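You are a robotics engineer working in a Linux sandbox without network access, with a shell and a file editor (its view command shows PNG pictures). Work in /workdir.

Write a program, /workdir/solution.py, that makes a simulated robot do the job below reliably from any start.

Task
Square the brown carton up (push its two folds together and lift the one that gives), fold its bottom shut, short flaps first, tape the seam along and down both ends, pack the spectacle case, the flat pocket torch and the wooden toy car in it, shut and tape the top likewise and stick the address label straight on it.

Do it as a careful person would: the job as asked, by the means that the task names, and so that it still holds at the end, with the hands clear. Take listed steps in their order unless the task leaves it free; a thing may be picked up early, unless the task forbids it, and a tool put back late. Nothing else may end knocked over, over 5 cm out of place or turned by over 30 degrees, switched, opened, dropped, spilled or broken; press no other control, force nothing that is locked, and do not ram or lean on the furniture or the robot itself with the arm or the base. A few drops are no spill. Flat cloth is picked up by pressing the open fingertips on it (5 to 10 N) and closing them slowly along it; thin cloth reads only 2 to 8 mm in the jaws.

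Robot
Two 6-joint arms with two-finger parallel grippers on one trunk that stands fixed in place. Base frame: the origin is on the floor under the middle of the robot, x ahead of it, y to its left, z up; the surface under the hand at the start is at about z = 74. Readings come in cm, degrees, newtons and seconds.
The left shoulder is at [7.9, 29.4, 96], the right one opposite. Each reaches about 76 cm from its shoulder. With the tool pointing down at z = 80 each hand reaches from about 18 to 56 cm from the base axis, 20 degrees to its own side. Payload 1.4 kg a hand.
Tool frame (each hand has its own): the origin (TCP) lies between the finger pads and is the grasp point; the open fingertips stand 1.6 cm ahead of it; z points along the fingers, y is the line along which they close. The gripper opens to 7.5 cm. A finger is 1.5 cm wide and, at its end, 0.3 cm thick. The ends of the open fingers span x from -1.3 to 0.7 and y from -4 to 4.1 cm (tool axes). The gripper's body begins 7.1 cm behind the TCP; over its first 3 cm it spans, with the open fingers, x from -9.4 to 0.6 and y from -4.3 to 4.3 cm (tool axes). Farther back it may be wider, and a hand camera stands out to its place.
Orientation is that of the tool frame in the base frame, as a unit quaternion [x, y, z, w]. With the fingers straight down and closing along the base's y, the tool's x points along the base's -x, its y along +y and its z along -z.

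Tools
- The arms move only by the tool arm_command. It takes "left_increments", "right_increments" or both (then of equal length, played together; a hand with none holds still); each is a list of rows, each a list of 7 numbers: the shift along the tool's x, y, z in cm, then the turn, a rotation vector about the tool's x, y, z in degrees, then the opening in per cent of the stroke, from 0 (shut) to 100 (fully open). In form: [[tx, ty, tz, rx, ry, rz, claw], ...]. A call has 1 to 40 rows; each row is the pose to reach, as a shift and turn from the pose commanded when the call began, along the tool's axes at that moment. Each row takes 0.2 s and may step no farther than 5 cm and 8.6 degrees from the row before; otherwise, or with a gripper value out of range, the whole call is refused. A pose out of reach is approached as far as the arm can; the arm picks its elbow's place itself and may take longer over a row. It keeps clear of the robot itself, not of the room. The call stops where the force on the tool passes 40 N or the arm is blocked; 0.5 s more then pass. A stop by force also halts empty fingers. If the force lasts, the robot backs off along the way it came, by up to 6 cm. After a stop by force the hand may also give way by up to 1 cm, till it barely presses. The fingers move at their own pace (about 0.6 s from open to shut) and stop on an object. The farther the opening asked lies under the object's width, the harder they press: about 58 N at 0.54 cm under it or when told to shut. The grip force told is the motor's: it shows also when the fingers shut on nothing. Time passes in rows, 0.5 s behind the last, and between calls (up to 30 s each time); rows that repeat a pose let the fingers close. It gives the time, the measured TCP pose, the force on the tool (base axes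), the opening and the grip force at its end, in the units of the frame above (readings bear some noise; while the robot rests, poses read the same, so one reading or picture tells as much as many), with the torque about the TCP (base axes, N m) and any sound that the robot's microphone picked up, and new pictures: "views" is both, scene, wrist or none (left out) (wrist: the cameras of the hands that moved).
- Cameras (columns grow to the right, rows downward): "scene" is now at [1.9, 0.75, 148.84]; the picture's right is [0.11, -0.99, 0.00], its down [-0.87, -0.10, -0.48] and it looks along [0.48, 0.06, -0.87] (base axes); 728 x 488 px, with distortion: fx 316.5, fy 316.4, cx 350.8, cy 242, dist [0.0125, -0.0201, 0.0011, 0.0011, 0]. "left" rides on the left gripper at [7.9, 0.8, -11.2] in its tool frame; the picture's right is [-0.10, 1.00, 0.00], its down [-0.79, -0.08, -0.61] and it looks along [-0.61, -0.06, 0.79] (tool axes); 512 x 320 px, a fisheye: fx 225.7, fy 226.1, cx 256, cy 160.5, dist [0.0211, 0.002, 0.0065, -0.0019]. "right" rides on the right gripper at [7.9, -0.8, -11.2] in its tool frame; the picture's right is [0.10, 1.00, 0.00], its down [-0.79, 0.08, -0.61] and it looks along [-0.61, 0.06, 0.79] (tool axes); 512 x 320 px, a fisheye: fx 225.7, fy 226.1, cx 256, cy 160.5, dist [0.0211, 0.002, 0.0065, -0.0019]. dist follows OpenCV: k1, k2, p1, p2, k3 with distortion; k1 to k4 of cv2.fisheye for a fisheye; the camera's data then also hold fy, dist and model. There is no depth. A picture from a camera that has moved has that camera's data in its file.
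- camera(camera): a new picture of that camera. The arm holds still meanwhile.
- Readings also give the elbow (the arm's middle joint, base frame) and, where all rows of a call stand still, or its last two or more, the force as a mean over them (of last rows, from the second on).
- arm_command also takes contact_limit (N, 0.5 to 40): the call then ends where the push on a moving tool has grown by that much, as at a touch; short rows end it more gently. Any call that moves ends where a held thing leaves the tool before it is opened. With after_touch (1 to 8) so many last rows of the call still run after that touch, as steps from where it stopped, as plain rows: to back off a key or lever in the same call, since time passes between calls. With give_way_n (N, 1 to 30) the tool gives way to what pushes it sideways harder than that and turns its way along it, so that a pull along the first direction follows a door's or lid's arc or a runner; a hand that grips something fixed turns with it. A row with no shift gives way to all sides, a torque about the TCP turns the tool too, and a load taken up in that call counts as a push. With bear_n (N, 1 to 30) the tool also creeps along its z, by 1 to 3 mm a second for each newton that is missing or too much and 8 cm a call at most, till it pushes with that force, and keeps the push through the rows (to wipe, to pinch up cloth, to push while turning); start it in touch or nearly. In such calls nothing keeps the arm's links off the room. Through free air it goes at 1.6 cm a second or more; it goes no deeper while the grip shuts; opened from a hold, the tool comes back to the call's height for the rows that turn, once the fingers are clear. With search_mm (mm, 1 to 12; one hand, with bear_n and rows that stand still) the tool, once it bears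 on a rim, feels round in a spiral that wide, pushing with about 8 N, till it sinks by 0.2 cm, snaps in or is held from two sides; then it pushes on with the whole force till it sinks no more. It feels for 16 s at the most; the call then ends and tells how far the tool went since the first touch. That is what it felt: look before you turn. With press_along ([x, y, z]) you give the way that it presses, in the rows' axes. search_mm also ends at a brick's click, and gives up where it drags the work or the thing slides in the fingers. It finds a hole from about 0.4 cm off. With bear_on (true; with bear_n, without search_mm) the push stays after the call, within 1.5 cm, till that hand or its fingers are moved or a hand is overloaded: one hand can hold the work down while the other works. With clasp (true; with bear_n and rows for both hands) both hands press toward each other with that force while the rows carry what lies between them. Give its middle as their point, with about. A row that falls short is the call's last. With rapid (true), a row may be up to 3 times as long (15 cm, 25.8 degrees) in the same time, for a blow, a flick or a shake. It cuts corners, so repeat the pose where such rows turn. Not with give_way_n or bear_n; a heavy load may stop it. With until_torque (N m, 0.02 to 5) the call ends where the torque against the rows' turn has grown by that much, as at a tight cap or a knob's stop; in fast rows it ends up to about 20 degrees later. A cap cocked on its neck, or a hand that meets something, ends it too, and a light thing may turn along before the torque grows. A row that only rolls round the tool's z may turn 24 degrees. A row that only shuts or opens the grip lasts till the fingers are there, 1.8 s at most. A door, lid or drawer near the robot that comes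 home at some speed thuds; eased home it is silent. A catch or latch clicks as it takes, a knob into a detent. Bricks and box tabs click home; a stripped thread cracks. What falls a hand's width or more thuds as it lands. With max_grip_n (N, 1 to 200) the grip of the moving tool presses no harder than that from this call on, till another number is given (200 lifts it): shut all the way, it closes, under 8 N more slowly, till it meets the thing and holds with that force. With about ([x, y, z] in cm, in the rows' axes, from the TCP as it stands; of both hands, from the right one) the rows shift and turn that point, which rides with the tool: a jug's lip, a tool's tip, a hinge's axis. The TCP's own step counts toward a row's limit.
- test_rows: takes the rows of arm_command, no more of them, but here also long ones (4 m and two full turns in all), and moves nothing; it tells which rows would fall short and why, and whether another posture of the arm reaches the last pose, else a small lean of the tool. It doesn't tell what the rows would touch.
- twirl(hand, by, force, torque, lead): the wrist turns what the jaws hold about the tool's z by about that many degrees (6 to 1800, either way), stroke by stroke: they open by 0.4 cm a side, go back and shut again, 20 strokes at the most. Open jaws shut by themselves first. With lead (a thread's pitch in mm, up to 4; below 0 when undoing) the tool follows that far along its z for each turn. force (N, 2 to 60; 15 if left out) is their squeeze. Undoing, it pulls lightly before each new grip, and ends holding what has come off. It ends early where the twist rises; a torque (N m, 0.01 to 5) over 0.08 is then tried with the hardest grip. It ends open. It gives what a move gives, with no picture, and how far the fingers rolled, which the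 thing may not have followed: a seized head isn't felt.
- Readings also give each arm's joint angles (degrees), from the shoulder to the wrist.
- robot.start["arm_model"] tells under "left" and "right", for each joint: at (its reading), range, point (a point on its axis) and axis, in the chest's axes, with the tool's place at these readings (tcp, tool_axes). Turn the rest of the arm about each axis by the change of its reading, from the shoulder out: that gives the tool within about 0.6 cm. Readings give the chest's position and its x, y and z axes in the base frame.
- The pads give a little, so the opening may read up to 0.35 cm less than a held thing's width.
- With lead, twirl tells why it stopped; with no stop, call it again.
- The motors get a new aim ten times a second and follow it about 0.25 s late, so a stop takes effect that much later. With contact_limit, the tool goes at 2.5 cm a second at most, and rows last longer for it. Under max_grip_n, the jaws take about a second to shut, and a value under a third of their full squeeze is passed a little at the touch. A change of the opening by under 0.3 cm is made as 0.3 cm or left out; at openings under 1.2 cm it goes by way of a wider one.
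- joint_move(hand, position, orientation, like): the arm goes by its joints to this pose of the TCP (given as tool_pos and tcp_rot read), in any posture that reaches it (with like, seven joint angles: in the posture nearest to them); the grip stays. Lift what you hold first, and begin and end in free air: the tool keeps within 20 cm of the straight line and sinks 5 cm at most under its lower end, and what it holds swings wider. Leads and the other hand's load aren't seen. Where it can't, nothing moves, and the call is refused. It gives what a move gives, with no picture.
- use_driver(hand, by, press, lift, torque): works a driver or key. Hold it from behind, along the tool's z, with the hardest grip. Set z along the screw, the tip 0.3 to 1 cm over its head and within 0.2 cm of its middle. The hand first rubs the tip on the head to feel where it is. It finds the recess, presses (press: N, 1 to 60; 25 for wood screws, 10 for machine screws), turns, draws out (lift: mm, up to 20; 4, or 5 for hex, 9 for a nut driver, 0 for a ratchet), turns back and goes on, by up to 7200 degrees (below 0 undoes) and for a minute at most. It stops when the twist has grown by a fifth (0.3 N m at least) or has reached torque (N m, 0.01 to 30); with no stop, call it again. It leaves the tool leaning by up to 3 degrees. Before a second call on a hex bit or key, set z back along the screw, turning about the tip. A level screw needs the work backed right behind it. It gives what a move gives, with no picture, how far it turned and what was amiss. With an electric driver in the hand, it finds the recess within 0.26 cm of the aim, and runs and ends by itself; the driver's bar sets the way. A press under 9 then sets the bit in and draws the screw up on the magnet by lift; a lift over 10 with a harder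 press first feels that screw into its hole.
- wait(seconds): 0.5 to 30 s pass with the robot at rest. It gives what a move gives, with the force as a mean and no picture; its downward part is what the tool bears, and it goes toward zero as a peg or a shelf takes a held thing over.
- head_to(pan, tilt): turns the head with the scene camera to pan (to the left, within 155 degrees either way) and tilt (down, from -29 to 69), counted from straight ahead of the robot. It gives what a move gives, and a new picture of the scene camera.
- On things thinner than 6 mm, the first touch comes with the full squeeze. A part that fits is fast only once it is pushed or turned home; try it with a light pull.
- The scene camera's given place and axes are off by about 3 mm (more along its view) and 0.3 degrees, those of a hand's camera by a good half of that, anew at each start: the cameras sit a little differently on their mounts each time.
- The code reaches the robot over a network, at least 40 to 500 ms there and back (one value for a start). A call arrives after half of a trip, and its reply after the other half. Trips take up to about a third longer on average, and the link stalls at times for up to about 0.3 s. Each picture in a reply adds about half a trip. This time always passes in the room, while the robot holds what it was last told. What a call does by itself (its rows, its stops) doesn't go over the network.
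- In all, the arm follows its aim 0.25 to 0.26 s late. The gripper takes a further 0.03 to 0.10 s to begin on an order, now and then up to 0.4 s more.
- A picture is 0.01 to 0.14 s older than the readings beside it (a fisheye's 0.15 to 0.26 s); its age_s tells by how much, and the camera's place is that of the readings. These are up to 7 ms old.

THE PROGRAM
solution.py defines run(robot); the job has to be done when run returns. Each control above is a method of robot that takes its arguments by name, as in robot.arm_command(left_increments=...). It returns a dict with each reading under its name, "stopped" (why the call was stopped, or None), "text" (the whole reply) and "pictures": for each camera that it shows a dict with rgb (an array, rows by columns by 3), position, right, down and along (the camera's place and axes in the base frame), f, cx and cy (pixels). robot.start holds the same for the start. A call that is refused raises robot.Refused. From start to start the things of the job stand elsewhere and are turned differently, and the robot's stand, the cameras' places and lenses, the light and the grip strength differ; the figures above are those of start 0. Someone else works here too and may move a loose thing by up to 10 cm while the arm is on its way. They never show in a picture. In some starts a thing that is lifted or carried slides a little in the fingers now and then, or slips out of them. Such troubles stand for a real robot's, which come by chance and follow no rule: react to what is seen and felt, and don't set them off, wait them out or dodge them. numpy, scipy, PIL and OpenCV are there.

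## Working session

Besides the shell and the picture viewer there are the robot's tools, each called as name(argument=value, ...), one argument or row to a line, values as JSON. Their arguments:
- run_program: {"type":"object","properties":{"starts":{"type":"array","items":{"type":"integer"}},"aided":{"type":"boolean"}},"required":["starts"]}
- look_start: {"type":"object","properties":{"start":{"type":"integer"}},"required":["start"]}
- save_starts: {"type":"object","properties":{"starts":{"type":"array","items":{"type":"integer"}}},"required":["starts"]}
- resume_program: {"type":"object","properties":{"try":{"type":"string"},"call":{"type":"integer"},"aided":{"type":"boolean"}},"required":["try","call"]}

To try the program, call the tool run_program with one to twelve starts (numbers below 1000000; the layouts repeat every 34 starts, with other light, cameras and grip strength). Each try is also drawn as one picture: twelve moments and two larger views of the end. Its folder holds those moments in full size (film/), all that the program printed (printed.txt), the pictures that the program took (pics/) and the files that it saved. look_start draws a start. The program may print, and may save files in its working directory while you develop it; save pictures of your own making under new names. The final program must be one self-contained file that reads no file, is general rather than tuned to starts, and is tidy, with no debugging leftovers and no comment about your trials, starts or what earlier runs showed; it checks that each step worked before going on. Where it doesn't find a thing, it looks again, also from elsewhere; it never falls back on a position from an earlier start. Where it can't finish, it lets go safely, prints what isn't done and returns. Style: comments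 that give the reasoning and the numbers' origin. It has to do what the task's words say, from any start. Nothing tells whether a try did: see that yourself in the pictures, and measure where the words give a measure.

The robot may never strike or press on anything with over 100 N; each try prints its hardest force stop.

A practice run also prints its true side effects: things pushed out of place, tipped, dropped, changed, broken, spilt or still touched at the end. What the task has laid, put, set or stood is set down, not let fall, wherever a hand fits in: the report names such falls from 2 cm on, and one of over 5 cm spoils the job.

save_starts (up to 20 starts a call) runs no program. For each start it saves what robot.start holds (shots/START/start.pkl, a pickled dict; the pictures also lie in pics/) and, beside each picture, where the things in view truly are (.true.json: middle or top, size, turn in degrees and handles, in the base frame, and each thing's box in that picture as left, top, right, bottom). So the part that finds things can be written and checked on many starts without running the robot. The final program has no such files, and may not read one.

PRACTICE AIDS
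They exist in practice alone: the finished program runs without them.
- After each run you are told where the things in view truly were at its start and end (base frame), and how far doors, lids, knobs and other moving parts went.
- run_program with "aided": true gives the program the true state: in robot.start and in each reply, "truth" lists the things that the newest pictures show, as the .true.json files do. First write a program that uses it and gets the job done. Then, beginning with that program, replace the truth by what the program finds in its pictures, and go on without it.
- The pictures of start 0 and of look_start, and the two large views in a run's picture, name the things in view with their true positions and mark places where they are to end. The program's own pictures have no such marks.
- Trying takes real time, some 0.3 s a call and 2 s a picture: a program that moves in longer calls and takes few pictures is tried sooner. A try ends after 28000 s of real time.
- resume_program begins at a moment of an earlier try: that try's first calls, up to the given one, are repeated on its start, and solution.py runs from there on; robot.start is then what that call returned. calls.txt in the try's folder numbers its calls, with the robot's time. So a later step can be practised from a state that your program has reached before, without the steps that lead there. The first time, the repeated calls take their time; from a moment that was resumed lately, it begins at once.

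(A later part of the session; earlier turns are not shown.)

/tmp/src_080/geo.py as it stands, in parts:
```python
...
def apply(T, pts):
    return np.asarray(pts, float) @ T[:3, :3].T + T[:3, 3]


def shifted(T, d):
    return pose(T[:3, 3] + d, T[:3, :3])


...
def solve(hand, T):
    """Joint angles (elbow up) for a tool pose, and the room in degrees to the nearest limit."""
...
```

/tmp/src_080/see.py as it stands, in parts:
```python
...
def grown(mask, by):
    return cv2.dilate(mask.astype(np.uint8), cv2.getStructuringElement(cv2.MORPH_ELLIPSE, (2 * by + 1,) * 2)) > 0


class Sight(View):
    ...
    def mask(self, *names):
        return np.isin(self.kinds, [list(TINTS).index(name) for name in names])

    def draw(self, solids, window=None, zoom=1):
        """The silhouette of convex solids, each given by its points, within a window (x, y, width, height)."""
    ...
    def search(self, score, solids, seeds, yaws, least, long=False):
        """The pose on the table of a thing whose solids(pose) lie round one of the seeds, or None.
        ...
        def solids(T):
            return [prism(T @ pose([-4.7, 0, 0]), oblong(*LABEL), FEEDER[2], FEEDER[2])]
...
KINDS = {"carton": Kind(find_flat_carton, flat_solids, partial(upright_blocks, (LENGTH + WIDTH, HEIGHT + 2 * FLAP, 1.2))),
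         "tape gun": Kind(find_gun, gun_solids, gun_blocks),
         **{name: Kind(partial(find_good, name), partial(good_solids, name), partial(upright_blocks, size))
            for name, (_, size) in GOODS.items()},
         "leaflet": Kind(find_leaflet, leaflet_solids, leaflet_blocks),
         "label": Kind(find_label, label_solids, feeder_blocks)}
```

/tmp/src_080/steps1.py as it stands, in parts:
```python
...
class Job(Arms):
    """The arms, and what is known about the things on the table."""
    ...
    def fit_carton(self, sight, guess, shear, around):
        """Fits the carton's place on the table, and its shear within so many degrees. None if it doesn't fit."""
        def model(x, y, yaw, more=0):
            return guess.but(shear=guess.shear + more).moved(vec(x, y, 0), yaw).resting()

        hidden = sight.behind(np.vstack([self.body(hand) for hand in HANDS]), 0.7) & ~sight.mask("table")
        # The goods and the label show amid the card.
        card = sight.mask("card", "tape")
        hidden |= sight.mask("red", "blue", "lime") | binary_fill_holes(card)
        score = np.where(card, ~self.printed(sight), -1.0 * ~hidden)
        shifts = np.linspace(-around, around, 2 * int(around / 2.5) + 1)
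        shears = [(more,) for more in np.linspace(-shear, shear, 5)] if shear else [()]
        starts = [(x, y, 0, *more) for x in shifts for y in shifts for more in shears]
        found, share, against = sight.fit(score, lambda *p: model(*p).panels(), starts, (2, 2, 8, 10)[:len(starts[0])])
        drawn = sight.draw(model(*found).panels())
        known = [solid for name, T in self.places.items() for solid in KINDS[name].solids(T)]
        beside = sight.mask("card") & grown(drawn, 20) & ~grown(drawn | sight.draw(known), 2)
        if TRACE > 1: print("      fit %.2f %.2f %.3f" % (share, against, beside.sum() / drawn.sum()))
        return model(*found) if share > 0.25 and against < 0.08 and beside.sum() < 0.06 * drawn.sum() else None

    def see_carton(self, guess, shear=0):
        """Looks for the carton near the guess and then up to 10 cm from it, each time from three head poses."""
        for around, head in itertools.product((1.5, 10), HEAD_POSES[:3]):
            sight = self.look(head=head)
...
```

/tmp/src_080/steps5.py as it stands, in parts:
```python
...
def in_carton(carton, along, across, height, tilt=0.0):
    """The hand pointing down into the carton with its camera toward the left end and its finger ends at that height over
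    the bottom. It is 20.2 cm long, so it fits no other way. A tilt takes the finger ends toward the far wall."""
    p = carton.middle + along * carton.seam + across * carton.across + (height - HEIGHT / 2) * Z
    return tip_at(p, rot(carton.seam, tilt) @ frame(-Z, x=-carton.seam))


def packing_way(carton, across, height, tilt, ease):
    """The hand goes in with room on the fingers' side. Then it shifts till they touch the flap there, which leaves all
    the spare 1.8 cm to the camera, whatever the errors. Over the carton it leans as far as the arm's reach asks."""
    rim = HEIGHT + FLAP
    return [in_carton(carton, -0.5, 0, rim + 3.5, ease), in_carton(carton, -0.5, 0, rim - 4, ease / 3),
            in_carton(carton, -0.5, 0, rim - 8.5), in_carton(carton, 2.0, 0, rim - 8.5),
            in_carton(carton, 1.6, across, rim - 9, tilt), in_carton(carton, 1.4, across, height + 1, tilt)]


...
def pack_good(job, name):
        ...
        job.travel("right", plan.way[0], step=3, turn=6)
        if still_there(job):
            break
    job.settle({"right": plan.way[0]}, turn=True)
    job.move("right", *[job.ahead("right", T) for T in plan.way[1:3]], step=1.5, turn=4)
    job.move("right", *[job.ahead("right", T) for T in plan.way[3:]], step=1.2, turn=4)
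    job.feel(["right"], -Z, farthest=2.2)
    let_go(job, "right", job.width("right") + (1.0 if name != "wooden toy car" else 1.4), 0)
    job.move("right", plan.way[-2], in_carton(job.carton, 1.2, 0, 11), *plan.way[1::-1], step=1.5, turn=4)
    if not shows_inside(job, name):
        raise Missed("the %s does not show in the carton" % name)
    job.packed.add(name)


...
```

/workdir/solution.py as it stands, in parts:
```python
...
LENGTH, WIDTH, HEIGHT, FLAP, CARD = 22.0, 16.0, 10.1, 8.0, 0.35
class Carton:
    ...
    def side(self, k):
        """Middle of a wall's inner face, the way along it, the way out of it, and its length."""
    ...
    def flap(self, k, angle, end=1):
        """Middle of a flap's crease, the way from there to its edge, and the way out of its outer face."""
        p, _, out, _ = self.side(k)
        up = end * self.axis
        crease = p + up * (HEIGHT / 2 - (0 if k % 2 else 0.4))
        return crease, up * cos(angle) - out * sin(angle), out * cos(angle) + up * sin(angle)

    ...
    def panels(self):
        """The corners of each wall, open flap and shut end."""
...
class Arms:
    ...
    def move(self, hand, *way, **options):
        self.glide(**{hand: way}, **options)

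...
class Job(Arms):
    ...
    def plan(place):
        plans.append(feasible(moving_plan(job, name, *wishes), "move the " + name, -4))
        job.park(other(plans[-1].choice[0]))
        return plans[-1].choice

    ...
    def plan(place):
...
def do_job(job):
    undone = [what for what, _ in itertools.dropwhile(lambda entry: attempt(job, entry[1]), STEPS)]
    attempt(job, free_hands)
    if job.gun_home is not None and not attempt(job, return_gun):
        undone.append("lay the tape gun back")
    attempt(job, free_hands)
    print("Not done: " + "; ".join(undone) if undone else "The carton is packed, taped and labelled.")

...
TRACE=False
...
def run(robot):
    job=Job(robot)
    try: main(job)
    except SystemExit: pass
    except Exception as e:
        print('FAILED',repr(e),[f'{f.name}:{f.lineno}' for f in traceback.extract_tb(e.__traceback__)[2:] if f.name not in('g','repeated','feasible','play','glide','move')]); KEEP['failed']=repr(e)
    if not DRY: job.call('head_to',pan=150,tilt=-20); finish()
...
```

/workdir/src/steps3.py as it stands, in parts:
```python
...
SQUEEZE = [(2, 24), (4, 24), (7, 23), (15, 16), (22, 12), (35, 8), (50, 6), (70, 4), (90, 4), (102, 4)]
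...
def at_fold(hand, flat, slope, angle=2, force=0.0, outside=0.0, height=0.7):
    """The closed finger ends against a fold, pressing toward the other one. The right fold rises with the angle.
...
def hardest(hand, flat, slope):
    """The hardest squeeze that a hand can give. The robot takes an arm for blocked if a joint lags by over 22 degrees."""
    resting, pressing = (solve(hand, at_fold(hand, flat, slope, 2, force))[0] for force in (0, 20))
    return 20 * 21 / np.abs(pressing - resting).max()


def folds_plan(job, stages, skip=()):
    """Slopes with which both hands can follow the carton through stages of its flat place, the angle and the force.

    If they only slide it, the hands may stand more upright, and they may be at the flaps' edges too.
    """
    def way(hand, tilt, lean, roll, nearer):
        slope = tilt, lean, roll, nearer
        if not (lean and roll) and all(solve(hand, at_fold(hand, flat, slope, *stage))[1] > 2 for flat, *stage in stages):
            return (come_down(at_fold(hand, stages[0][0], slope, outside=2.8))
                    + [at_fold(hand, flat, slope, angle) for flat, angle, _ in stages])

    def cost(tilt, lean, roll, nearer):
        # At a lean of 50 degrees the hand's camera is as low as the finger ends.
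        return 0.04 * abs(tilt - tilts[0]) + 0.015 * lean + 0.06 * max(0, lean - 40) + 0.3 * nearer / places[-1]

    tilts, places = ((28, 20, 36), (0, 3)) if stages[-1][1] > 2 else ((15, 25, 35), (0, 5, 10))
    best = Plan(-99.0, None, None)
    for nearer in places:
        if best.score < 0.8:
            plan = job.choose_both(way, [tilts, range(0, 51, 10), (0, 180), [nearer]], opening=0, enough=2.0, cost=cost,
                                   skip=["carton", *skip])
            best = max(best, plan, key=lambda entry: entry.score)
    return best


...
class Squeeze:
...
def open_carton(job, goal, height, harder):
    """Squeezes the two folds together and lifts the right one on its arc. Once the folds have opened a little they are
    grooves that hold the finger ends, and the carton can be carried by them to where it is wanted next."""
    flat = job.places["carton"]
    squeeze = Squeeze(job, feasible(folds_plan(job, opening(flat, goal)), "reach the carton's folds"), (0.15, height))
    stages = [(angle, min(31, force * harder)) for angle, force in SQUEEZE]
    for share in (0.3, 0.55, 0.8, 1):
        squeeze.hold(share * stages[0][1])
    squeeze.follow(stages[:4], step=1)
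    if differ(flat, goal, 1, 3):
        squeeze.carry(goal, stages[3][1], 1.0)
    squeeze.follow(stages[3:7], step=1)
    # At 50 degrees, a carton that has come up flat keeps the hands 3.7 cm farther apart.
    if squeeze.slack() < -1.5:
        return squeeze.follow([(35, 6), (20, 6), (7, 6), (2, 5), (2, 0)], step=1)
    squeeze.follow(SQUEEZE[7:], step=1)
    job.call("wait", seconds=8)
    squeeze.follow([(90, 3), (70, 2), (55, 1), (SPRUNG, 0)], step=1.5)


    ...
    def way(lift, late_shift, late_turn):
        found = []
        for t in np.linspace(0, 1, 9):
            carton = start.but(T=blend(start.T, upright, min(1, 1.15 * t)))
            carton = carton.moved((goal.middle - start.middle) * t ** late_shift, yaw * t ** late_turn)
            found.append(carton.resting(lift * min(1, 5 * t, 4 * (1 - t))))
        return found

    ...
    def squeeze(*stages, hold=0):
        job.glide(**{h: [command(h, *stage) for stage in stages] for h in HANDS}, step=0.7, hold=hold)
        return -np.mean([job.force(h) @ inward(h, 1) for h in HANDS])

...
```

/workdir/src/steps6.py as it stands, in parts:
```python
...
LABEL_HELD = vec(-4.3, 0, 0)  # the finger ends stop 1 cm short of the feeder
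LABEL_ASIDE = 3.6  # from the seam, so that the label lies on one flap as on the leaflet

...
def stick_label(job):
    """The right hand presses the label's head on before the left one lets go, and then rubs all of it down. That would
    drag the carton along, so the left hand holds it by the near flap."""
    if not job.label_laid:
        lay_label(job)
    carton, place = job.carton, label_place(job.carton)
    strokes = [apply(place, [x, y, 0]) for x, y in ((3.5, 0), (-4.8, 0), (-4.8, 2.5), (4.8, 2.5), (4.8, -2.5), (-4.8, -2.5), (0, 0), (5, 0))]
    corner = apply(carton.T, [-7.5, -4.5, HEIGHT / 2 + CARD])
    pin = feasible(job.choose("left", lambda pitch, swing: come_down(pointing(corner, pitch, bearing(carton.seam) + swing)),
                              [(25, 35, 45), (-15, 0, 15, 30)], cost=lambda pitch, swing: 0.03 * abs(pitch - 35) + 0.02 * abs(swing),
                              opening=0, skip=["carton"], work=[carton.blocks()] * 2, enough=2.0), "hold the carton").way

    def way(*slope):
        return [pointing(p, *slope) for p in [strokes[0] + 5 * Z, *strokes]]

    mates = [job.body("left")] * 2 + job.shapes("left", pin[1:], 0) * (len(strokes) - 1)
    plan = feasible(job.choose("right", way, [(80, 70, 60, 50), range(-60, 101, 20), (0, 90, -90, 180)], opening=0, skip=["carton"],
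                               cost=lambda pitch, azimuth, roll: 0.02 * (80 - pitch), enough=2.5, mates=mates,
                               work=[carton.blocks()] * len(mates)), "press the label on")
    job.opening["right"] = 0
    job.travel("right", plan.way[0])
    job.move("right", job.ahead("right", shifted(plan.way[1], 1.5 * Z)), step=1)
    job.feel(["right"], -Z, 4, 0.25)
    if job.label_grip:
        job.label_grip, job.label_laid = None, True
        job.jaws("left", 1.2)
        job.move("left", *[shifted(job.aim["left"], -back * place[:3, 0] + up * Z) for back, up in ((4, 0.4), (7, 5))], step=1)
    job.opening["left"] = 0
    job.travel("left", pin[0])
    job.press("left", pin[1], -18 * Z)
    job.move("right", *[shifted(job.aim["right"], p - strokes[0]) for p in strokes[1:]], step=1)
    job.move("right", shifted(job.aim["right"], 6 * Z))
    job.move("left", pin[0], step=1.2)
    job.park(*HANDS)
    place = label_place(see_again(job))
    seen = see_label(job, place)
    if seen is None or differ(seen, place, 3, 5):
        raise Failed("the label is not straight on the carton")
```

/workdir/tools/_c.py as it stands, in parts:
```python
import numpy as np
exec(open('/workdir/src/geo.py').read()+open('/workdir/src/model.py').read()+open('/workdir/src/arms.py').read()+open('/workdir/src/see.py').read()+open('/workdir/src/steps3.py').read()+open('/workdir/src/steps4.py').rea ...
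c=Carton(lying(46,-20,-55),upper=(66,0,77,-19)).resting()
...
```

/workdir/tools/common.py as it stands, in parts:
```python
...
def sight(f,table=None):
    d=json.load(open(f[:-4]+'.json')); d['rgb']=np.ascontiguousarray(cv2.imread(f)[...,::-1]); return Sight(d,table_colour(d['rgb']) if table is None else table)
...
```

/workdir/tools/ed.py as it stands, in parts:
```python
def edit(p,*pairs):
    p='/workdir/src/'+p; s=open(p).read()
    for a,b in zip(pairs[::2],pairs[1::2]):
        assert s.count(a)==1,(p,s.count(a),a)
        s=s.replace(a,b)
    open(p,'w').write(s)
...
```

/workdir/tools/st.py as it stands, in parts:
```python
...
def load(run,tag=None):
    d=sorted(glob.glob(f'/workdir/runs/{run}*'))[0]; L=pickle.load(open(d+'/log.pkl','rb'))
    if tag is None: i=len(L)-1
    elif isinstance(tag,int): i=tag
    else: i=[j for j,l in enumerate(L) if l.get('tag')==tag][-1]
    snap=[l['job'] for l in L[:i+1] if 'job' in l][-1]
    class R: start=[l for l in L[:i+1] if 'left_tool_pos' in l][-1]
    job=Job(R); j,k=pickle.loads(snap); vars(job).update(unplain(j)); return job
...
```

```bash
cd /workdir; grep -n "^LABEL\|^LENGTH\|^TIP" src/*.py | head; python3 - <<'E'
exec(open('/workdir/tools/ed.py').read())
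edit('steps3.py','''        slope = tilt, lean, roll, nearer
        if not (lean and roll) and all(solve(hand, at_fold(hand, flat, slope, *stage))[1] > 2 for flat, *stage in stages):
''','''        slope = tilt, lean, roll, nearer
        if lean and roll or opens and hardest(hand, stages[0][0], slope) < 27:
            return None
        if all(solve(hand, at_fold(hand, flat, slope, *stage))[1] > 2 for flat, *stage in stages):
''','''    tilts, places = ((28, 20, 36), (0, 3)) if stages[-1][1] > 2 else''','''    opens = stages[-1][1] > 2
    tilts, places = ((28, 20, 36), (0, 3)) if opens else''',
'''    stages = [(angle, min(31, force * harder)) for angle, force in SQUEEZE]
''','''    limit = min(31, *[hardest(hand, flat, slope) for hand, slope in squeeze.slopes.items()])
    stages = [(angle, min(limit, force * harder)) for angle, force in SQUEEZE]
''')
edit('steps5.py','''    """The hand goes in with room on the fingers' side. Then it shifts till they touch the flap there, which leaves all
    the spare 1.8 cm to the camera, whatever the errors. Over the carton it leans as far as the arm's reach asks."""
    rim = HEIGHT + FLAP
''','''    """The hand goes in with room on the fingers' side. Then it shifts till they touch the flap there, which leaves all
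    the spare 1.8 cm to the camera, whatever the errors. With the camera in, it shifts back, or the wrist's motor would
    land on that flap. Over the carton it leans as far as the arm's reach asks."""
    rim, low = HEIGHT + FLAP, max(height + 1, 5)
''','''in_carton(carton, 1.6, across, rim - 9, tilt), in_carton(carton, 1.4, across, height + 1, tilt)]''',
'''in_carton(carton, 1.6, across, rim - 9, tilt), in_carton(carton, 1.4, across, low, tilt),
            in_carton(carton, 0.2, across, low, tilt), in_carton(carton, 0.2, across, height + 1, tilt)]''',
'''    job.move("right", plan.way[-2], in_carton(job.carton, 1.2, 0, 11), *plan.way[1::-1], step=1.5, turn=4)''',
'''    out = in_carton(job.carton, 0.8, across, 9, tilt), in_carton(job.carton, 1.2, 0, 11), *plan.way[1::-1]
    job.move("right", *out, step=1.5, turn=4)''')
edit('steps1.py','''        drawn = sight.draw(model(*found).panels())
        known = [solid for name, T in self.places.items() for solid in KINDS[name].solids(T)]
        beside = sight.mask("card") & grown(drawn, 20) & ~grown(drawn | sight.draw(known), 2)
        if TRACE > 1: print("      fit %.2f %.2f %.3f" % (share, against, beside.sum() / drawn.sum()))
        return model(*found) if share > 0.25 and against < 0.08 and beside.sum() < 0.06 * drawn.sum() else None
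''','''        drawn = sight.draw(model(*found).panels())
        known = [solid for name, T in self.places.items() for solid in KINDS[name].solids(T)]
        beside = (sight.mask("card") & grown(drawn, 20) & ~grown(drawn | sight.draw(known), 2)).sum() / drawn.sum()
        bare = sight.mask("table")[drawn > 0].mean()
        if TRACE > 1: print("      fit %.2f %.2f %.3f %.3f" % (share, against, beside, bare))
        # Deep shade inside and a label at the edge are not of the card's colour either, so a snug outline will also do.
        fits = against < 0.08 and beside < 0.06 or against < 0.25 and max(beside, bare) < 0.03
        return model(*found) if share > 0.25 and fits else None
''')
edit('steps6.py','LABEL_ASIDE = 3.6','LABEL_ASIDE = 3.3',
'''    """The right hand presses the label's head on before the left one lets go, and then rubs all of it down. That would
    drag the carton along, so the left hand holds it by the near flap."""''',
'''    """The right hand presses the label's head on before the left one lets go, and then all of it, from head to tail.
    It dabs, since rubbing drags the carton along, and the left hand steadies the carton by the near flap."""''',
'''    strokes = [apply(place, [x, y, 0]) for x, y in ((3.5, 0), (-4.8, 0), (-4.8, 2.5), (4.8, 2.5), (4.8, -2.5), (-4.8, -2.5), (0, 0), (5, 0))]
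''','''    bounds = [apply(place, [x, y, 0]) for x, y in ((3.5, 0), (5, 2.5), (5, -2.5), (-5, -2.5), (-5, 2.5))]
    dabs = [apply(place, [x, y, 0]) for i, x in enumerate(np.linspace(5.2, -5.2, 17)) for y in [(0,), (2.5, -2.5)][i % 2]]
''','''[strokes[0] + 5 * Z, *strokes]]''','''[bounds[0] + 5 * Z, *bounds]]''','''* (len(strokes) - 1)''','''* (len(bounds) - 1)''',
'''    job.move("right", *[shifted(job.aim["right"], p - strokes[0]) for p in strokes[1:]], step=1)
    job.move("right", shifted(job.aim["right"], 6 * Z))
''','''    pressed = shifted(job.aim["right"], -bounds[0])
    job.move("right", shifted(job.aim["right"], 1.2 * Z))
    job.move("right", *[shifted(pressed, p + up * Z) for p in dabs for up in (1.2, 1.2, 0.4, -0.3, -0.3, 1.2)])
    job.move("right", shifted(job.aim["right"], 5 * Z))
''')
E
cat > tools/final.py <<'E'
# builds the final solution.py
import re,ast,sys
parts=['head','geo','model','arms','see']+['steps%d'%i for i in range(1,8)]
s=''.join(open('/workdir/src/%s.py'%p).read() for p in parts)
s=''.join(l for l in s.splitlines(True) if not re.match(r'\s*if TRACE',l))
s+='\n\ndef run(robot):\n    do_job(Job(robot))\n'
assert not re.search(r'TRACE|KEEP|LOG\b|true_',s)
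ast.parse(s); open(sys.argv[1] if len(sys.argv)>1 else '/workdir/solution.py','w').write(s)
print(len(s.splitlines()),'lines; longest',max(map(len,s.splitlines())))
E
head -24 src/geo.py; python3 -c "import pyflakes" ; sed -n 60,263p src/see.py
```

```text
src/dev.py:97:TIP=vec(-.3,0,1.6)
src/model.py:5:TIP = vec(-0.3, 0, 1.6)  # middle of the finger ends in the tool frame
src/model.py:83:LENGTH, WIDTH, HEIGHT, FLAP, CARD = 22.0, 16.0, 10.1, 8.0, 0.35
src/see.py:206:LABEL, FEEDER = (11.4, 7.6), (11.8, 12.0, 7.5)
src/steps6.py:4:LABEL_HELD = vec(-4.3, 0, 0)  # the finger ends stop 1 cm short of the feeder
src/steps6.py:5:LABEL_ASIDE = 3.6  # from the seam, so that the label lies on one flap as on the leaflet
import contextlib
import itertools
import math
import re
from collections import namedtuple
from functools import lru_cache, partial

import numpy as np
import cv2
from scipy.ndimage import binary_fill_holes
from scipy.optimize import minimize
from scipy.spatial.transform import Rotation as Rot

X, Y, Z = np.eye(3)
HANDS = ("left", "right")


def vec(*v):
    return np.array(v, float)


def cos(deg):
    return math.cos(math.radians(deg))

    def mask(self, *names):
        return np.isin(self.kinds, [list(TINTS).index(name) for name in names])

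    def draw(self, solids, window=None, zoom=1):
        """The silhouette of convex solids, each given by its points, within a window (x, y, width, height)."""
        x, y, w, h = window or (0, 0, *self.kinds.shape[::-1])
        canvas = np.zeros((h * zoom, w * zoom), np.uint8)
        px = ((self.project(np.vstack(solids)) - (x, y) + 0.5) * zoom - 0.5) * 16
        for part in np.split(px.round().astype(np.int32), np.cumsum([len(s) for s in solids])[:-1]):
            cv2.fillConvexPoly(canvas, cv2.convexHull(part), 1, shift=4)
        return canvas

    def behind(self, spheres, margin=1.5):
        """The pixels that these balls may cover."""
        cube = np.array([unit(d) for d in itertools.product((-1, 0, 1), repeat=3) if any(d)])
        ahead = [b for b in spheres if (b[:3] - self.T[:3, 3]) @ self.T[:3, 2] > b[3] + margin]
        return self.draw([b[:3] + (b[3] + margin) * cube for b in ahead]) > 0 if ahead else self.kinds < 0

    def blobs(self, mask, z, least):
        """The middles, on the level z, of the three largest patches that cover at least so many square cm."""
        _, _, stats, middles = cv2.connectedComponentsWithStats(mask.astype(np.uint8))
        found = []
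        for i in 1 + np.argsort(-stats[1:, 4])[:3]:
            p = self.on_plane(middles[i], z * Z)[0]
            if stats[i, 4] * (np.linalg.norm(p - self.T[:3, 3]) / self.K[0, 0]) ** 2 > least:
                found.append(p)
        return found

    def fit(self, score, solids, starts, spread):
        """The parameters whose silhouette gathers the most score (1 for the thing, -1 against it, 0 unknown).

        The search begins at the best of the starts; what the picture leaves open stays there. Also gives
        the shares of the silhouette that speak for it and against it.
        """
        score, spread = score.astype(np.float32), np.asarray(spread, float)
        start = np.asarray(max(starts, key=lambda p: score[self.draw(solids(*p)) > 0].sum()), float)
        window = cv2.boundingRect(grown(self.draw(solids(*start)), 25).astype(np.uint8))
        x, y, w, h = window
        if not w:
            return start, 0.0, 1.0
        zoom = 3 if w * h < 12000 else 2
        fine = cv2.resize(score[y:y + h, x:x + w], None, fx=zoom, fy=zoom)

        def loss(p):
            inside = self.draw(solids(*p), window, zoom)
            return 5 * np.sum(((p - start) / spread) ** 2) - cv2.mean(fine, inside)[0] * cv2.countNonZero(inside) / zoom**2

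        best = start
        for size in (1, -0.5, 0.25):
            simplex = np.vstack([best, best + np.diag(spread * size)])
            options = dict(initial_simplex=simplex, xatol=0.05, fatol=0.5, maxfev=70 * len(start))
            best = minimize(loss, best, method="Nelder-Mead", options=options).x
        inside = fine[self.draw(solids(*best), window, zoom) > 0]
        return (best, np.mean(inside > 0.5), np.mean(inside < -0.5)) if len(inside) else (start, 0.0, 1.0)

    def search(self, score, solids, seeds, yaws, least, long=False):
        """The pose on the table of a thing whose solids(pose) lie round one of the seeds, or None.

        A hand is tilted by some degrees against its reading. To its camera the table then seems tilted, which would
        misplace a long thing by 3 cm if it were not fitted too.
        """
        def seen(x, y, yaw, *tilt):
            T = lying(x, y, yaw)
            return solids(pose(self.tcp, from_rotvec([*tilt, 0])) @ shifted(T, -self.tcp) if tilt else T)

        count = 5 if long and self.fisheye else 3
        # The seed of a long thing is off if the picture's edge cuts it.
        shifts = (0, -2.5, 2.5) if long else (0,)
        for p in seeds:
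            starts = [(p[0] + x, p[1] + y, yaw, 0, 0)[:count] for x in shifts for y in shifts for yaw in yaws]
            found, share, against = self.fit(score, seen, starts, (2, 2, 12, 3, 3)[:count])
            if share > least and against < max(0.12, 0.25 * share):
                return lying(*found[:3])
        return None

    def dark_line(self, T, length, piece, ground):
        """The sharpest dark line that runs along x within 3 cm of the origin of T, with such ground on both sides.
        Gives its y, and by how much the best piece of it is darker."""
        xs, ys = np.arange(-length / 2, length / 2, 0.25), np.arange(-3.8, 3.8, 0.1)
        px = self.project(apply(T, [[x, y, 0] for x in xs for y in ys])).reshape(len(xs), len(ys), 2).astype(np.float32)
        light, ground = (cv2.remap(image.astype(np.float32), px, None, cv2.INTER_LINEAR) for image in (self.light, ground))
        depth = (np.minimum(light[:, :-16], light[:, 16:]) - light[:, 8:-8]) * (ground[:, :-16] * ground[:, 16:] > 0.99)
        depth = cv2.blur(depth, (3, 4 * piece), borderType=cv2.BORDER_CONSTANT).max(0)
        return ys[8 + depth.argmax()], depth.max()

    def table(self):
        """The outline of the table top in the base frame."""
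        solid = cv2.morphologyEx(self.mask("table").astype(np.uint8), cv2.MORPH_OPEN, np.ones((7, 7)))
        hull = cv2.convexHull(cv2.findNonZero(solid))
        return cv2.convexHull(self.on_plane(hull[:, 0], TABLE * Z)[:, :2].astype(np.float32))


# The things to pack: colour and size.
GOODS = {"spectacle case": ("red", (14.8, 5.2, 3.4)), "wooden toy car": ("lime", (9.6, 4.9, 3.8)),
         "flat pocket torch": ("blue", (10.0, 5.0, 3.0))}


def good_solids(name, T):
    length, width, height = GOODS[name][1]
    if name == "wooden toy car":  # a low body between the wheels, with a cabin on it
        return [prism(T, oblong(9.2, 3.2), 1.0, 2.3), prism(T, oblong(3.4, 2.8), 2.3, height - 0.2)]
    return [prism(T, oblong(length, width, 0.7), 0.4, height - 0.4)]


def find_good(name, sight, allowed):
    # Closing the mask fills the highlights in, which are as pale as the table.
    own = ~grown(~grown(sight.mask(GOODS[name][0]) & allowed, 3), 3)
    seeds = sight.blobs(own, TABLE + 2, 12)
    return sight.search(own * 1.0 - (sight.mask("table") & ~own), partial(good_solids, name), seeds, range(0, 180, 15), 0.45)


# The tape gun's frame has its origin in the roller, x from the handle toward the roller, y to the side
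# of the roll, and z along the roller. Sizes from the pictures.
ROLLER, ROLL, ROLL_RADIUS, HANDLE_Y, GUN_HALF = 1.2, vec(-10.45, 5.75, 0), 5.3, 3.2, 2.9
GUN_WEIGHT, GUN_MIDDLE = 4.5, vec(-13, 4.5, 0)


def gun_solids(G):
    handle = [(x - 23.05, y + HANDLE_Y) for x, y in oblong(13.1, 2.2)]
    return [prism(G, circle(*ROLL[:2], ROLL_RADIUS), -2.45, 2.45), prism(G, handle, -1.6, 1.6)]


def gun_blocks(G):
    return [Block(G @ pose([-8, 5, 0]), (18, 12.5, 5.8)), Block(G @ pose([-23, HANDLE_Y, 0]), (13, 2.4, 3.4))]


def find_gun(sight, allowed):
    own = sight.mask("tape", "blue") & allowed
    from_roll = pose(GUN_HALF * Z - ROLL)
    seeds = sight.blobs(sight.mask("tape") & allowed, TABLE + 4, 15)
    T = sight.search(own * 1.0 - sight.mask("table"), lambda T: gun_solids(T @ from_roll), seeds, range(0, 360, 10), 0.6, True)
    return None if T is None else T @ from_roll


def flat_solids(T):
    return [prism(T, oblong(LENGTH + WIDTH, HEIGHT + 2 * FLAP - 0.3), 0.1, 1.1)]


def find_flat_carton(sight, allowed):
    """The middle of the flat carton, with x along its walls toward the robot's right."""
    own = sight.mask("card") & allowed
    seeds = sight.blobs(own, TABLE + 1, 300)
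    return sight.search(own * 1.0 - sight.mask("table"), flat_solids, seeds, range(-170, -9, 10), 0.5)


# The label, with x toward its yellow head, lies on top of its feeder and juts out at the other end.
LABEL, FEEDER = (11.4, 7.6), (11.8, 12.0, 7.5)


def label_solids(T):
    return [prism(T, oblong(*LABEL), 0, 0)]


def feeder_blocks(label):
    return [Block(label @ pose([2.6, 0, -FEEDER[2] / 2]), FEEDER), Block(label, (*LABEL, 0.2))]


def find_label(sight, allowed):
    z = TABLE + FEEDER[2]
    white = sight.mask("grey") & (sight.light > 0.15) & allowed
    head = sight.mask("tape") & grown(white, 6)
    # Closing the mask fills the print in.
    own = ~grown(~grown(white | head, 3), 3)
    for p in sight.blobs(head, z, 2):
        def solids(T):
            return [prism(T @ pose([-4.7, 0, 0]), oblong(*LABEL), FEEDER[2], FEEDER[2])]
        T = sight.search(own * 2.0 - 1, solids, [p], range(0, 360, 10), 0.85)
        if T is not None:
            return T @ pose([-4.7, 0, FEEDER[2]])
    return None


# The leaflet stands like a roof, with x pointing away from the robot: its width, front foot, ridge and back foot.
LEAFLET, FOOT, RIDGE, BACK = 42.0, vec(-10.4, 0, 0), vec(5.3, 0, 26.5), vec(8.9, 0, 0)


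def leaflet_solids(T):
    return [apply(T, [p + side * LEAFLET / 2 * Y for side in (-1, 1) for p in (FOOT, RIDGE, BACK)])]


def leaflet_blocks(T):
    return [Block(T @ pose((p + RIDGE) / 2, frame(RIDGE - p, y=Y)), (0.6, LEAFLET, np.linalg.norm(RIDGE - p)))
            for p in (FOOT, BACK)]


def find_leaflet(sight, allowed):
    own = (sight.mask("grey") & (sight.light > 0.1) | sight.mask("card", "tape")) & allowed
    seeds = sight.blobs(own, TABLE + 3, 150)
    return sight.search(own * 1.0 - sight.mask("table"), leaflet_solids, seeds, range(-40, 41, 10), 0.1)


def upright_blocks(size, T):
    return [Block(T @ pose(size[2] / 2 * Z), size)]


# For each thing: how it is found, its outline for the cameras and its room for the arms. They are looked
# for in this order, since the later ones share colours with the earlier ones.
Kind = namedtuple("Kind", "find solids blocks")
KINDS = {"carton": Kind(find_flat_carton, flat_solids, partial(upright_blocks, (LENGTH + WIDTH, HEIGHT + 2 * FLAP, 1.2))),
         "tape gun": Kind(find_gun, gun_solids, gun_blocks),
         **{name: Kind(partial(find_good, name), partial(good_solids, name), partial(upright_blocks, size))
            for name, (_, size) in GOODS.items()},
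         "leaflet": Kind(find_leaflet, leaflet_solids, leaflet_blocks),
         "label": Kind(find_label, label_solids, feeder_blocks)}Traceback (most recent call last):
  File "<string>", line 1, in <module>
    import pyflakes
ModuleNotFoundError: No module named 'pyflakes'
```

```bash
cd /workdir; cat src/steps2.py; sed -n 392,451p src/steps4.py
```

```text
# ---------------------------------------------------------------- loose things
HOVER = 4.5  # the finger ends then pass 2 cm over the tallest of the goods


def good_grip(end, lean, along=0.0, side=0.0):
    """The hand across a thing's width, leaning toward one end, with the finger ends 1.1 cm over the table."""
    R = rot(X, side) @ frame(vec(end * sin(lean), 0, -cos(lean)), x=-end * X)
    return pose([-end * along, 0, 1.1 + 1.6 * cos(lean) + 0.6 * sin(abs(lean)) + 2 * sin(abs(side))], R)


def gun_grip(lean, along, flip, side=0.0):
    """The hand on the gun's handle, leaning toward the roller. With flip -1 the camera is on the roller's side."""
    return pose([along, HANDLE_Y, -0.3 + sin(abs(side))], rot(X, side) @ frame(vec(sin(lean), 0, -cos(lean)), y=flip * Y))


# Only with this grip, near the roll and with the camera forward, does the wrist reach all along the seam.
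TAPING_GRIP = gun_grip(20, -19.5, -1)


def come_down(T):
    return [shifted(T, HOVER * Z), T]


def take(job, name, plan, widths, force):
    """Picks a thing up and gives the hand and its grip, which plan(place) chooses.

    The hand's own camera has the last word, as the thing may have been moved and the hand is not quite where it reads.
    """
    fresh = False
    for _ in range(6):
        place = job.places[name]
        hand, grip = plan(place)
        job.opening[hand] = OPEN
        job.travel(hand, come_down(place @ grip)[0])
        if not job.find(name, job.look(hand)) and not fresh:
            job.search(name)
            fresh = True
            continue
        fresh = False
        over, goal = come_down(job.places[name] @ grip)
        planned, margin = (min(solve(hand, T)[1] for T in come_down(low)) for low in (place @ grip, goal))
        if differ(goal, place @ grip, 2.5, 15) or margin < min(4, planned - 3):
            continue
        job.settle({hand: over}, turn=True)
        job.move(hand, job.ahead(hand, goal), step=1.2)
        job.settle({hand: goal}, 0.4)
        job.jaws(hand, 0, max_grip_n=force)
        if widths[0] < job.width(hand) < widths[1]:
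            job.held[hand] = name, grip, job.places[name]
            job.remove(name)
            job.load[hand] = filled(KINDS[name].blocks(inv(grip) @ pose(0 * Z)))
            return hand, grip
        let_go(job, hand)
    raise Failed("cannot get hold of the " + name)


def let_go(job, hand, opening=OPEN, rise=HOVER + 1):
    job.held.pop(hand, None)
    job.load[hand] = job.load[hand][:0]
    job.jaws(hand, opening, max_grip_n=200)
    if rise:
        job.move(hand, shifted(job.aim[hand], rise * Z))


def set_down(job, hand, place=None, grip=None):
    """Lays a held thing at a place, or else back where it was."""
    name, old_grip, old_place = job.held[hand]
    place, grip = old_place if place is None else place, old_grip if grip is None else grip
    over, goal = come_down(place @ grip)
    job.travel(hand, over, step=3, turn=6)
    job.move(hand, shifted(goal, 1.2 * Z), step=1.5)
    job.move(hand, shifted(job.ahead(hand, goal), -0.1 * Z), step=0.6, hold=1)
    let_go(job, hand)
    job.put(name, place)
    job.park(hand)


def again_if_lost(step):
    """Repeats a step with a loose thing if that slipped out of the fingers, once it is found again."""
    def repeated(job, name, *args):
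        for left in range(3, -1, -1):
            try:
                return step(job, name, *args)
            except Slipped:
                if not left or not job.held:
                    raise
                let_go(job, *job.held, rise=2)
                job.search(name)
    return repeated


def good_grips(job, name, place, hand, upright=False):
    """The grips with which a hand can take a good there, the best first, each with its score."""
    found = []
    choices = [(0, 6), [0], [0]] if upright else [(0, 15, 30, 42, 50), np.linspace(0, GOODS[name][1][0] / 2 - 2, 3), (0, -12, 12)]
    for end, lean, along, side in itertools.product((1, -1), *choices):
        grip, cost = good_grip(end, lean, along, side), 0.015 * lean + 0.3 * along + 0.08 * abs(side)
        score = min(2.0, job.rate(hand, come_down(place @ grip), OPEN, [name], floor=-3)) - cost
        if score > -4:
            found.append(Plan(score, hand, grip))
    return sorted(found, key=lambda plan: -plan.score)


def take_good(job, name, plan):
    width = GOODS[name][1][1]
    # The car's body is 1.7 cm narrower than its wheels.
    hand, grip = take(job, name, plan, (width - 2.3, width + 0.7), 35)
    job.move(hand, shifted(job.aim[hand], HOVER * Z), step=1.5)
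    return hand, grip


def out_of_the_way(job, name, place):
    """How far a thing at this place is from the room that the work needs."""
    spheres = filled(KINDS[name].blocks(place))
    free = room(spheres, [bench_room(job)])
    return min(free, apart(spheres, job.reserved) - 1) if len(job.reserved) and free > -9 else free


def lies_clear(job, name, place):
    """The gun's handle may jut out over the table's edge, for the gun rests on its roll."""
    blocks = KINDS[name].blocks(place)
    return job.inside_edge(corners(blocks[0])) > 1.5 and room(filled(blocks), job.others(name)) > 2


def moving_plan(job, name, wanted, pull=0.0):
    """The hand, the grip and the nearest free spot that is wanted(place) for one of the goods.

    With a pull, spots count for less as they lie beyond 43 cm from the right shoulder.
    """
    def cost(i):
        return 0.015 * math.dist(spots[i][:2, 3], start[:2, 3]) + pull * max(0, math.dist(spots[i][:2, 3], BASE["right"][:2]) - 43)

    start, best = job.places[name], Plan(-99.0, None, None)
    spots = [lying(*spot) for spot in itertools.product(range(22, 62, 3), range(-9, 52, 3), range(0, 360, 30))]
    suits = lru_cache(None)(lambda i: lies_clear(job, name, spots[i]) and wanted(spots[i]))
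    for score, hand, grip in sorted((plan for hand in HANDS for plan in good_grips(job, name, start, hand)[:6]),
                                    key=lambda plan: -plan.score):
        if score > best.score + 0.5:
            plan = job.choose(hand, lambda i: solve(hand, spots[i] @ grip)[1] > 3 and suits(i) and come_down(spots[i] @ grip),
                              [range(len(spots))], cost, enough=2.0, opening=OPEN, skip=[name],
                              mates=job.shapes(other(hand), [PARKED[other(hand)]] * 2))
            if min(score, plan.score) > best.score:
                best = Plan(min(score, plan.score), (hand, grip), spots[plan.choice[0]])
    return best


@again_if_lost
def move_good(job, name, *wishes):
    """If something is moved meanwhile, the chosen spot may be taken, and the good goes back where it was."""
    plans = []

    def plan(place):
        plans.append(feasible(moving_plan(job, name, *wishes), "move the " + name, -4))
        job.park(other(plans[-1].choice[0]))
        return plans[-1].choice

    hand, grip = take_good(job, name, plan)
    job.travel(hand, come_down(plans[-1].way @ grip)[0], step=3, turn=6)
    quiet = job.review(job.look())
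    set_down(job, hand, plans[-1].way if quiet else None)
    job.search(*[name] if quiet else [good for good in GOODS if good in job.places])


def gun_at(x, y, yaw):
    """The lying gun whose handle is gripped at (x, y)."""
    return lying(x, y, yaw) @ pose([19.5, -HANDLE_Y, GUN_HALF])


def take_gun(job, plan):
    """The place from which the gun is first taken is its home. The head tells that better than the hand's camera."""
    places = []

    def noted(place):
        places.append(place)
        return "right", plan(place)

    take(job, "tape gun", noted, (1.6, 3.0), 200)
    if job.gun_home is None:
        job.gun_home = places[-1]
    job.move("right", shifted(job.aim["right"], (HOVER + 1) * Z), step=1.5)


@again_if_lost
def move_gun(job, name, goals):
    """Lays the gun at the first of the goals that the hand reaches well, with a grip that suits both places.

    Where the handle lies across the arm's reach, the hand has to lean sideways; the jaws then turn the gun with them.
    """
    plans = []

    def plan(place):
        def way(i, lean, along, flip, first, last):
            return come_down(place @ gun_grip(lean, along, flip, first)) + come_down(goals[i] @ gun_grip(lean, along, flip, last))

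        def cost(i, lean, along, flip, first, last):
            return 0.1 * i + 0.01 * abs(lean - 20) - 0.15 * (along + 21) + 0.06 * (abs(first) + abs(last))

        choices = [range(len(goals)), range(-10, 51, 10), (-21, -24, -26), (1, -1), (0, -9, 9, -18, 18, -28), (0, -8, 8)]
        plans.append(feasible(job.choose("right", way, choices, cost, enough=1.5, opening=OPEN, skip=[name]), "move the tape gun"))
        return gun_grip(*plans[-1].choice[1:5])

    take_gun(job, plan)
    i, lean, along, flip, _, last = plans[-1].choice
    set_down(job, "right", goals[i], gun_grip(lean, along, flip, last))


def gun_ready(job):
    """The spot nearest to the gun, out of the way, where it can be taken with the taping grip."""
    start = (job.places["tape gun"] @ TAPING_GRIP)[:2, 3]

    def way(*place):
        gun = gun_at(*place)
        good = solve("right", gun @ TAPING_GRIP)[1] > 4 and lies_clear(job, "tape gun", gun)
        good = good and out_of_the_way(job, "tape gun", gun) > 1.5
        return good and come_down(gun @ TAPING_GRIP) + come_down(gun @ gun_grip(30, -21, 1))

    return job.choose("right", way, [range(20, 50, 2), range(-78, -44, 2), range(-20, 91, 10)], enough=2.0, opening=OPEN,
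                      cost=lambda x, y, yaw: 0.02 * math.dist((x, y), start) + 0.005 * abs(yaw), skip=["tape gun"])


def room_for_taping_grip(job, gun):
    return job.rate("right", come_down(gun @ TAPING_GRIP), OPEN, ["tape gun"])


def ready_gun(job):
    """Moves the gun out of the way and within reach of the taping grip, unless it lies so."""
    gun = job.places["tape gun"]
    if out_of_the_way(job, "tape gun", gun) < 0 or room_for_taping_grip(job, gun) < 0.6:
        spot = gun_at(*feasible(gun_ready(job), "lay the tape gun ready").choice)
        move_gun(job, "tape gun", [spot])


def make_room(job):
    """Moves aside the loose things that are in the way. Tells whether there were any."""
    names = [name for name in LOOSE if name in job.places and out_of_the_way(job, name, job.places[name]) < 0]
    for name in sorted(names, key=lambda n: -job.places[n][1, 3]):
        if name in GOODS:
            move_good(job, name, lambda place: out_of_the_way(job, name, place) > 2.5)
        else:
            ready_gun(job)
    return bool(names)


def return_gun(job):
    """Lays the gun back where it was, or as near to that as the hand reaches."""
    home, middle = job.gun_home, apply(job.gun_home, GUN_MIDDLE)
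    nearer = -outward("right", pose(middle))
    for tries, leeway in enumerate((2, 3.2, 3.6, 4.2)):
        job.search("tape gun")
        if not differ(job.places["tape gun"] @ pose(GUN_MIDDLE), home @ pose(GUN_MIDDLE), leeway, 5.5 * leeway):
            return
        if tries < 3:
            move_gun(job, "tape gun", [shifted(turned(home, Z, turn, middle), by * nearer)
                                       for by in (0, 1.2, 2.4) for turn in (0, -8, -16)])
    raise Failed("the tape gun is not back in its place")
        go((end, under - TAIL, lean), (end, under - 0.9, lean), step=1)
    since = len(job.heard)
    for tilt in range(lean + 8, lean + 27, 6):
        go((end, under - TAIL + 0.2, tilt, -3.5))
        if "snap" in job.heard[since:]:
            break
    go((end + 6, under - TAIL, tilt), (end + 6, 6, tilt / 2), step=1.5)
    return whole


def tape_shows(job):
    """Whether the head sees tape on every centimetre of the seam and of the first 3 cm down the left end."""
    carton, sight = job.carton, job.look()
    top = carton.middle + (HEIGHT / 2 + CARD) * Z
    spots = [top + along * carton.seam for along in range(-10, 11)]
    spots += [top - (LENGTH / 2 + CARD) * carton.seam - down * Z for down in (0, 1, 2, 3)]
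    px = sight.project([[p + aside * carton.across for aside in (-1, 0, 1)] for p in spots]).round().astype(int)
    return bool(sight.mask("tape")[px[..., 1], px[..., 0]].any(1).all())


@again_if_missed
@again_if_lost
def tape_once(job, name):
    """If the roller goes astray, the gun has slid in the fingers, and the next try takes it afresh."""
    def grip(gun):
        if room_for_taping_grip(job, gun) < -1:
            raise Missed("cannot reach the tape gun")
        return TAPING_GRIP

    ready_gun(job)
    slide_to(job, taping_place(job), 2.2, 4)
    take_gun(job, grip)
    carton, since = job.carton, len(job.heard)
    try:
        press_long_flaps(job)
        if differ(job.carton.T, carton.T, 3.5, 7):
            raise Failed("the carton has been pushed away")
        whole = draw_tape(job)
    except Failed as trouble:
        if TRACE: print("   taping:", trouble)
        if job.heard[since:].count("rip") < 5:
            job.put_carton(job.carton.but(upper=carton.upper))
        if isinstance(trouble, Slipped):
            raise
        whole = False
        job.move("right", shifted(job.at("right"), 10 * Z), step=1.5)
    job.move("left", shifted(drawn_back(job.at("left"), 1.5), 4 * Z), step=1.2)
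    set_down(job, "right")
    return whole


def tape_seam(job):
    """Tapes the folded end while the left hand holds it shut, and goes over it again if the strip has a gap."""
    for _ in range(4):
        whole = tape_once(job, "tape gun")
        job.park("left")
        see_again(job)
        if whole and tape_shows(job):
            return
    raise Failed("the tape does not cover the seam")
```

```bash
cd /workdir; ./build e40; LIM=0 ./py tools/dry.py -v 22 19 2>&1 | grep -E "^[0-9]+:|plan -|FAILED|label|slide" | cut -c1-200; grep -n "def slide_to" -A42 src/steps3.py; ./py - <<'E'
import pickle,numpy as np
F=pickle.load(open('/workdir/view/found.pkl','rb'))
for n in range(34):
    T=F[n]['address label']; print(n,T[:2,3].round(),round(np.degrees(np.arctan2(T[1,0],T[0,0]))),end=' | ')
E
```

```text
22: t1189 calls 554 cpu 43 bench 43 -24 -61 moves 4 open 35 -35 -85 -> 38 -30 -119
   plan -0.7 reach the carton's folds ((28, 40, 0, 0), (20, 0, 0, 0)) l label@7=-0.1 r q3=80@0=1.5
   plan -1.0 stand the carton up (25, 6, -70, 6.2) l work6/ball23@8=-0.3
   == slide_to #77 t166 cpu19
   == slide_to #140 t295 cpu22
   == slide_to #178 t367 cpu23
   == slide_to #266 t567 cpu33
   == slide_to #372 t808 cpu38
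   == slide_to #435 t937 cpu40
   == slide_to #473 t1010 cpu41
   == slide_to #552 t1189 cpu43
   plan -13.7 reach the label (1, -30, 30, 20) l work1/ball25@0=-11.9
   Trouble: found no way to reach the label
   FAILED Failed('found no way to reach the label') ['stick_label:2803', 'lay_label:2775', 'take_label:2752']
19: t1301 calls 602 cpu 28 bench 46 -23 -57 moves 5 open 44 -17 -62 -> 50 -18 -100
   == slide_to #66 t134 cpu11
   == slide_to #129 t263 cpu13
   == slide_to #167 t336 cpu15
   == slide_to #367 t797 cpu23
   == slide_to #430 t926 cpu24
   == slide_to #468 t1001 cpu25
   == slide_to #547 t1181 cpu27
   plan 1.4 reach the label (1, 0, 20, 20) l q3=-71@0=3.2
   == take_label #552 t1193 cpu27
   == lay_label #555 t1200 cpu27
   plan 1.4 press the label on (60, 100, 180) r mate@4=1.8
   == stick_label #583 t1281 cpu27
   The carton is packed, taped and labelled.
502:def slide_to(job, place, shift, turn):
503-    """Slides the standing carton between two finger ends, unless it is within so many centimetres and degrees of the place.
504-
505-    The carton lines up with where the finger ends truly are, so a further try aims off by as much as the last one missed.
506-    """
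507-    goal = aim = job.carton.but(T=place).resting()
508-    for _ in range(4):
509-        carton = job.carton
510-        if not differ(carton.T, goal.T, shift, turn):
511-            return
512-
513-        def way(hand, *slope):
514-            T, there = [on_end_wall(c, hand, 0 * Z, *slope) for c in (carton, aim)]
515-            there = tip_at(apply(there, TIP), T[:3, :3])
516-            return [shifted(T, 3 * OUTWARD[hand] * carton.seam), T, there, shifted(there, 3 * OUTWARD[hand] * aim.seam + 2 * Z)]
517-
518-        plan = choose_clasp(job, way, (0, 90, -90, 180), lambda pitch, inward, roll: 0.01 * (75 - inward),
519-                            work=[carton.blocks()] * 2 + [aim.blocks()] * 2, skip=["carton"])
520-        if plan.score < -1.5:
521-            return
522-        if carry_clasped(job, plan.way, 9):
523-            job.put_carton(goal)
524-            aim = aim.moved(yaw=np.clip(wrap(bearing(goal.seam) - bearing(see_again(job).seam)), -8, 8))
525-
526-
527-def set_square(job):
528-    """Shears the tube to square by its two long flaps: as far past it as it goes first, since the creases keep only two
529-    thirds of a bend."""
530-    job.carton = job.carton.but(shear=job.carton.shear + 10)
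531-    carton = see_again(job, 20)
532-    if not job.pinching("left"):
533-        take_long_flap(job, "left", [at_bench(job, carton, shear) for shear in (carton.shear, 90, 133)])
534-    if differ(carton.T, at_bench(job, carton, carton.shear).T, 2, 6):
535-        steer(job, "left")
536-        carton = see_again(job, 10)
537-
538-    def stages(*shears):
539-        return [at_bench(job, carton, shear).moved(0.6 * Z - 5 * max(0, -cos(shear)) * job.bench[:3, 0]) for shear in shears]
540-
541-    take_long_flap(job, "right", stages(carton.shear, 90, 133))
542-    lead_by_flaps(job, stages(*np.linspace(carton.shear, 133, 9)))
543-    job.call("wait", seconds=10)
544-    lead_by_flaps(job, stages(*range(120, 89, -10)) + [at_bench(job, carton, 90).folded(1, 0)], hold=2)
0 [56. 13.] 0 | 1 [67.  8.] 26 | 2 [53.  5.] -4 | 3 [66.  8.] 0 | 4 [58.  6.] -28 | 5 [73.  9.] -2 | 6 [59. -6.] -5 | 7 [68. 10.] 27 | 8 [71.  8.] 0 | 9 [60. 12.] 7 | 10 [69. 15.] 6 | 11 [72. 15.] 22 | 12 [63.  6.] 13 | 13 [66.  3.] 0 | 14 [68. 26.] 17 | 15 [66. -6.] 18 | 16 [75. -6.] 1 | 17 [53. 26.] -37 | 18 [75.  9.] -30 | 19 [63. 18.] -22 | 20 [68. 22.] 8 | 21 [56. 21.] -5 | 22 [ 60. -12.] 27 | 23 [63. -3.] -14 | 24 [72.  8.] 0 | 25 [59.  4.] -18 | 26 [66. -4.] -6 | 27 [67.  1.] -12 | 28 [52.  8.] 11 | 29 [64. 16.] 26 | 30 [57.  8.] 0 | 31 [53. 15.] -20 | 32 [75.  1.] 9 | 33 [59.  9.] 2 | 
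```

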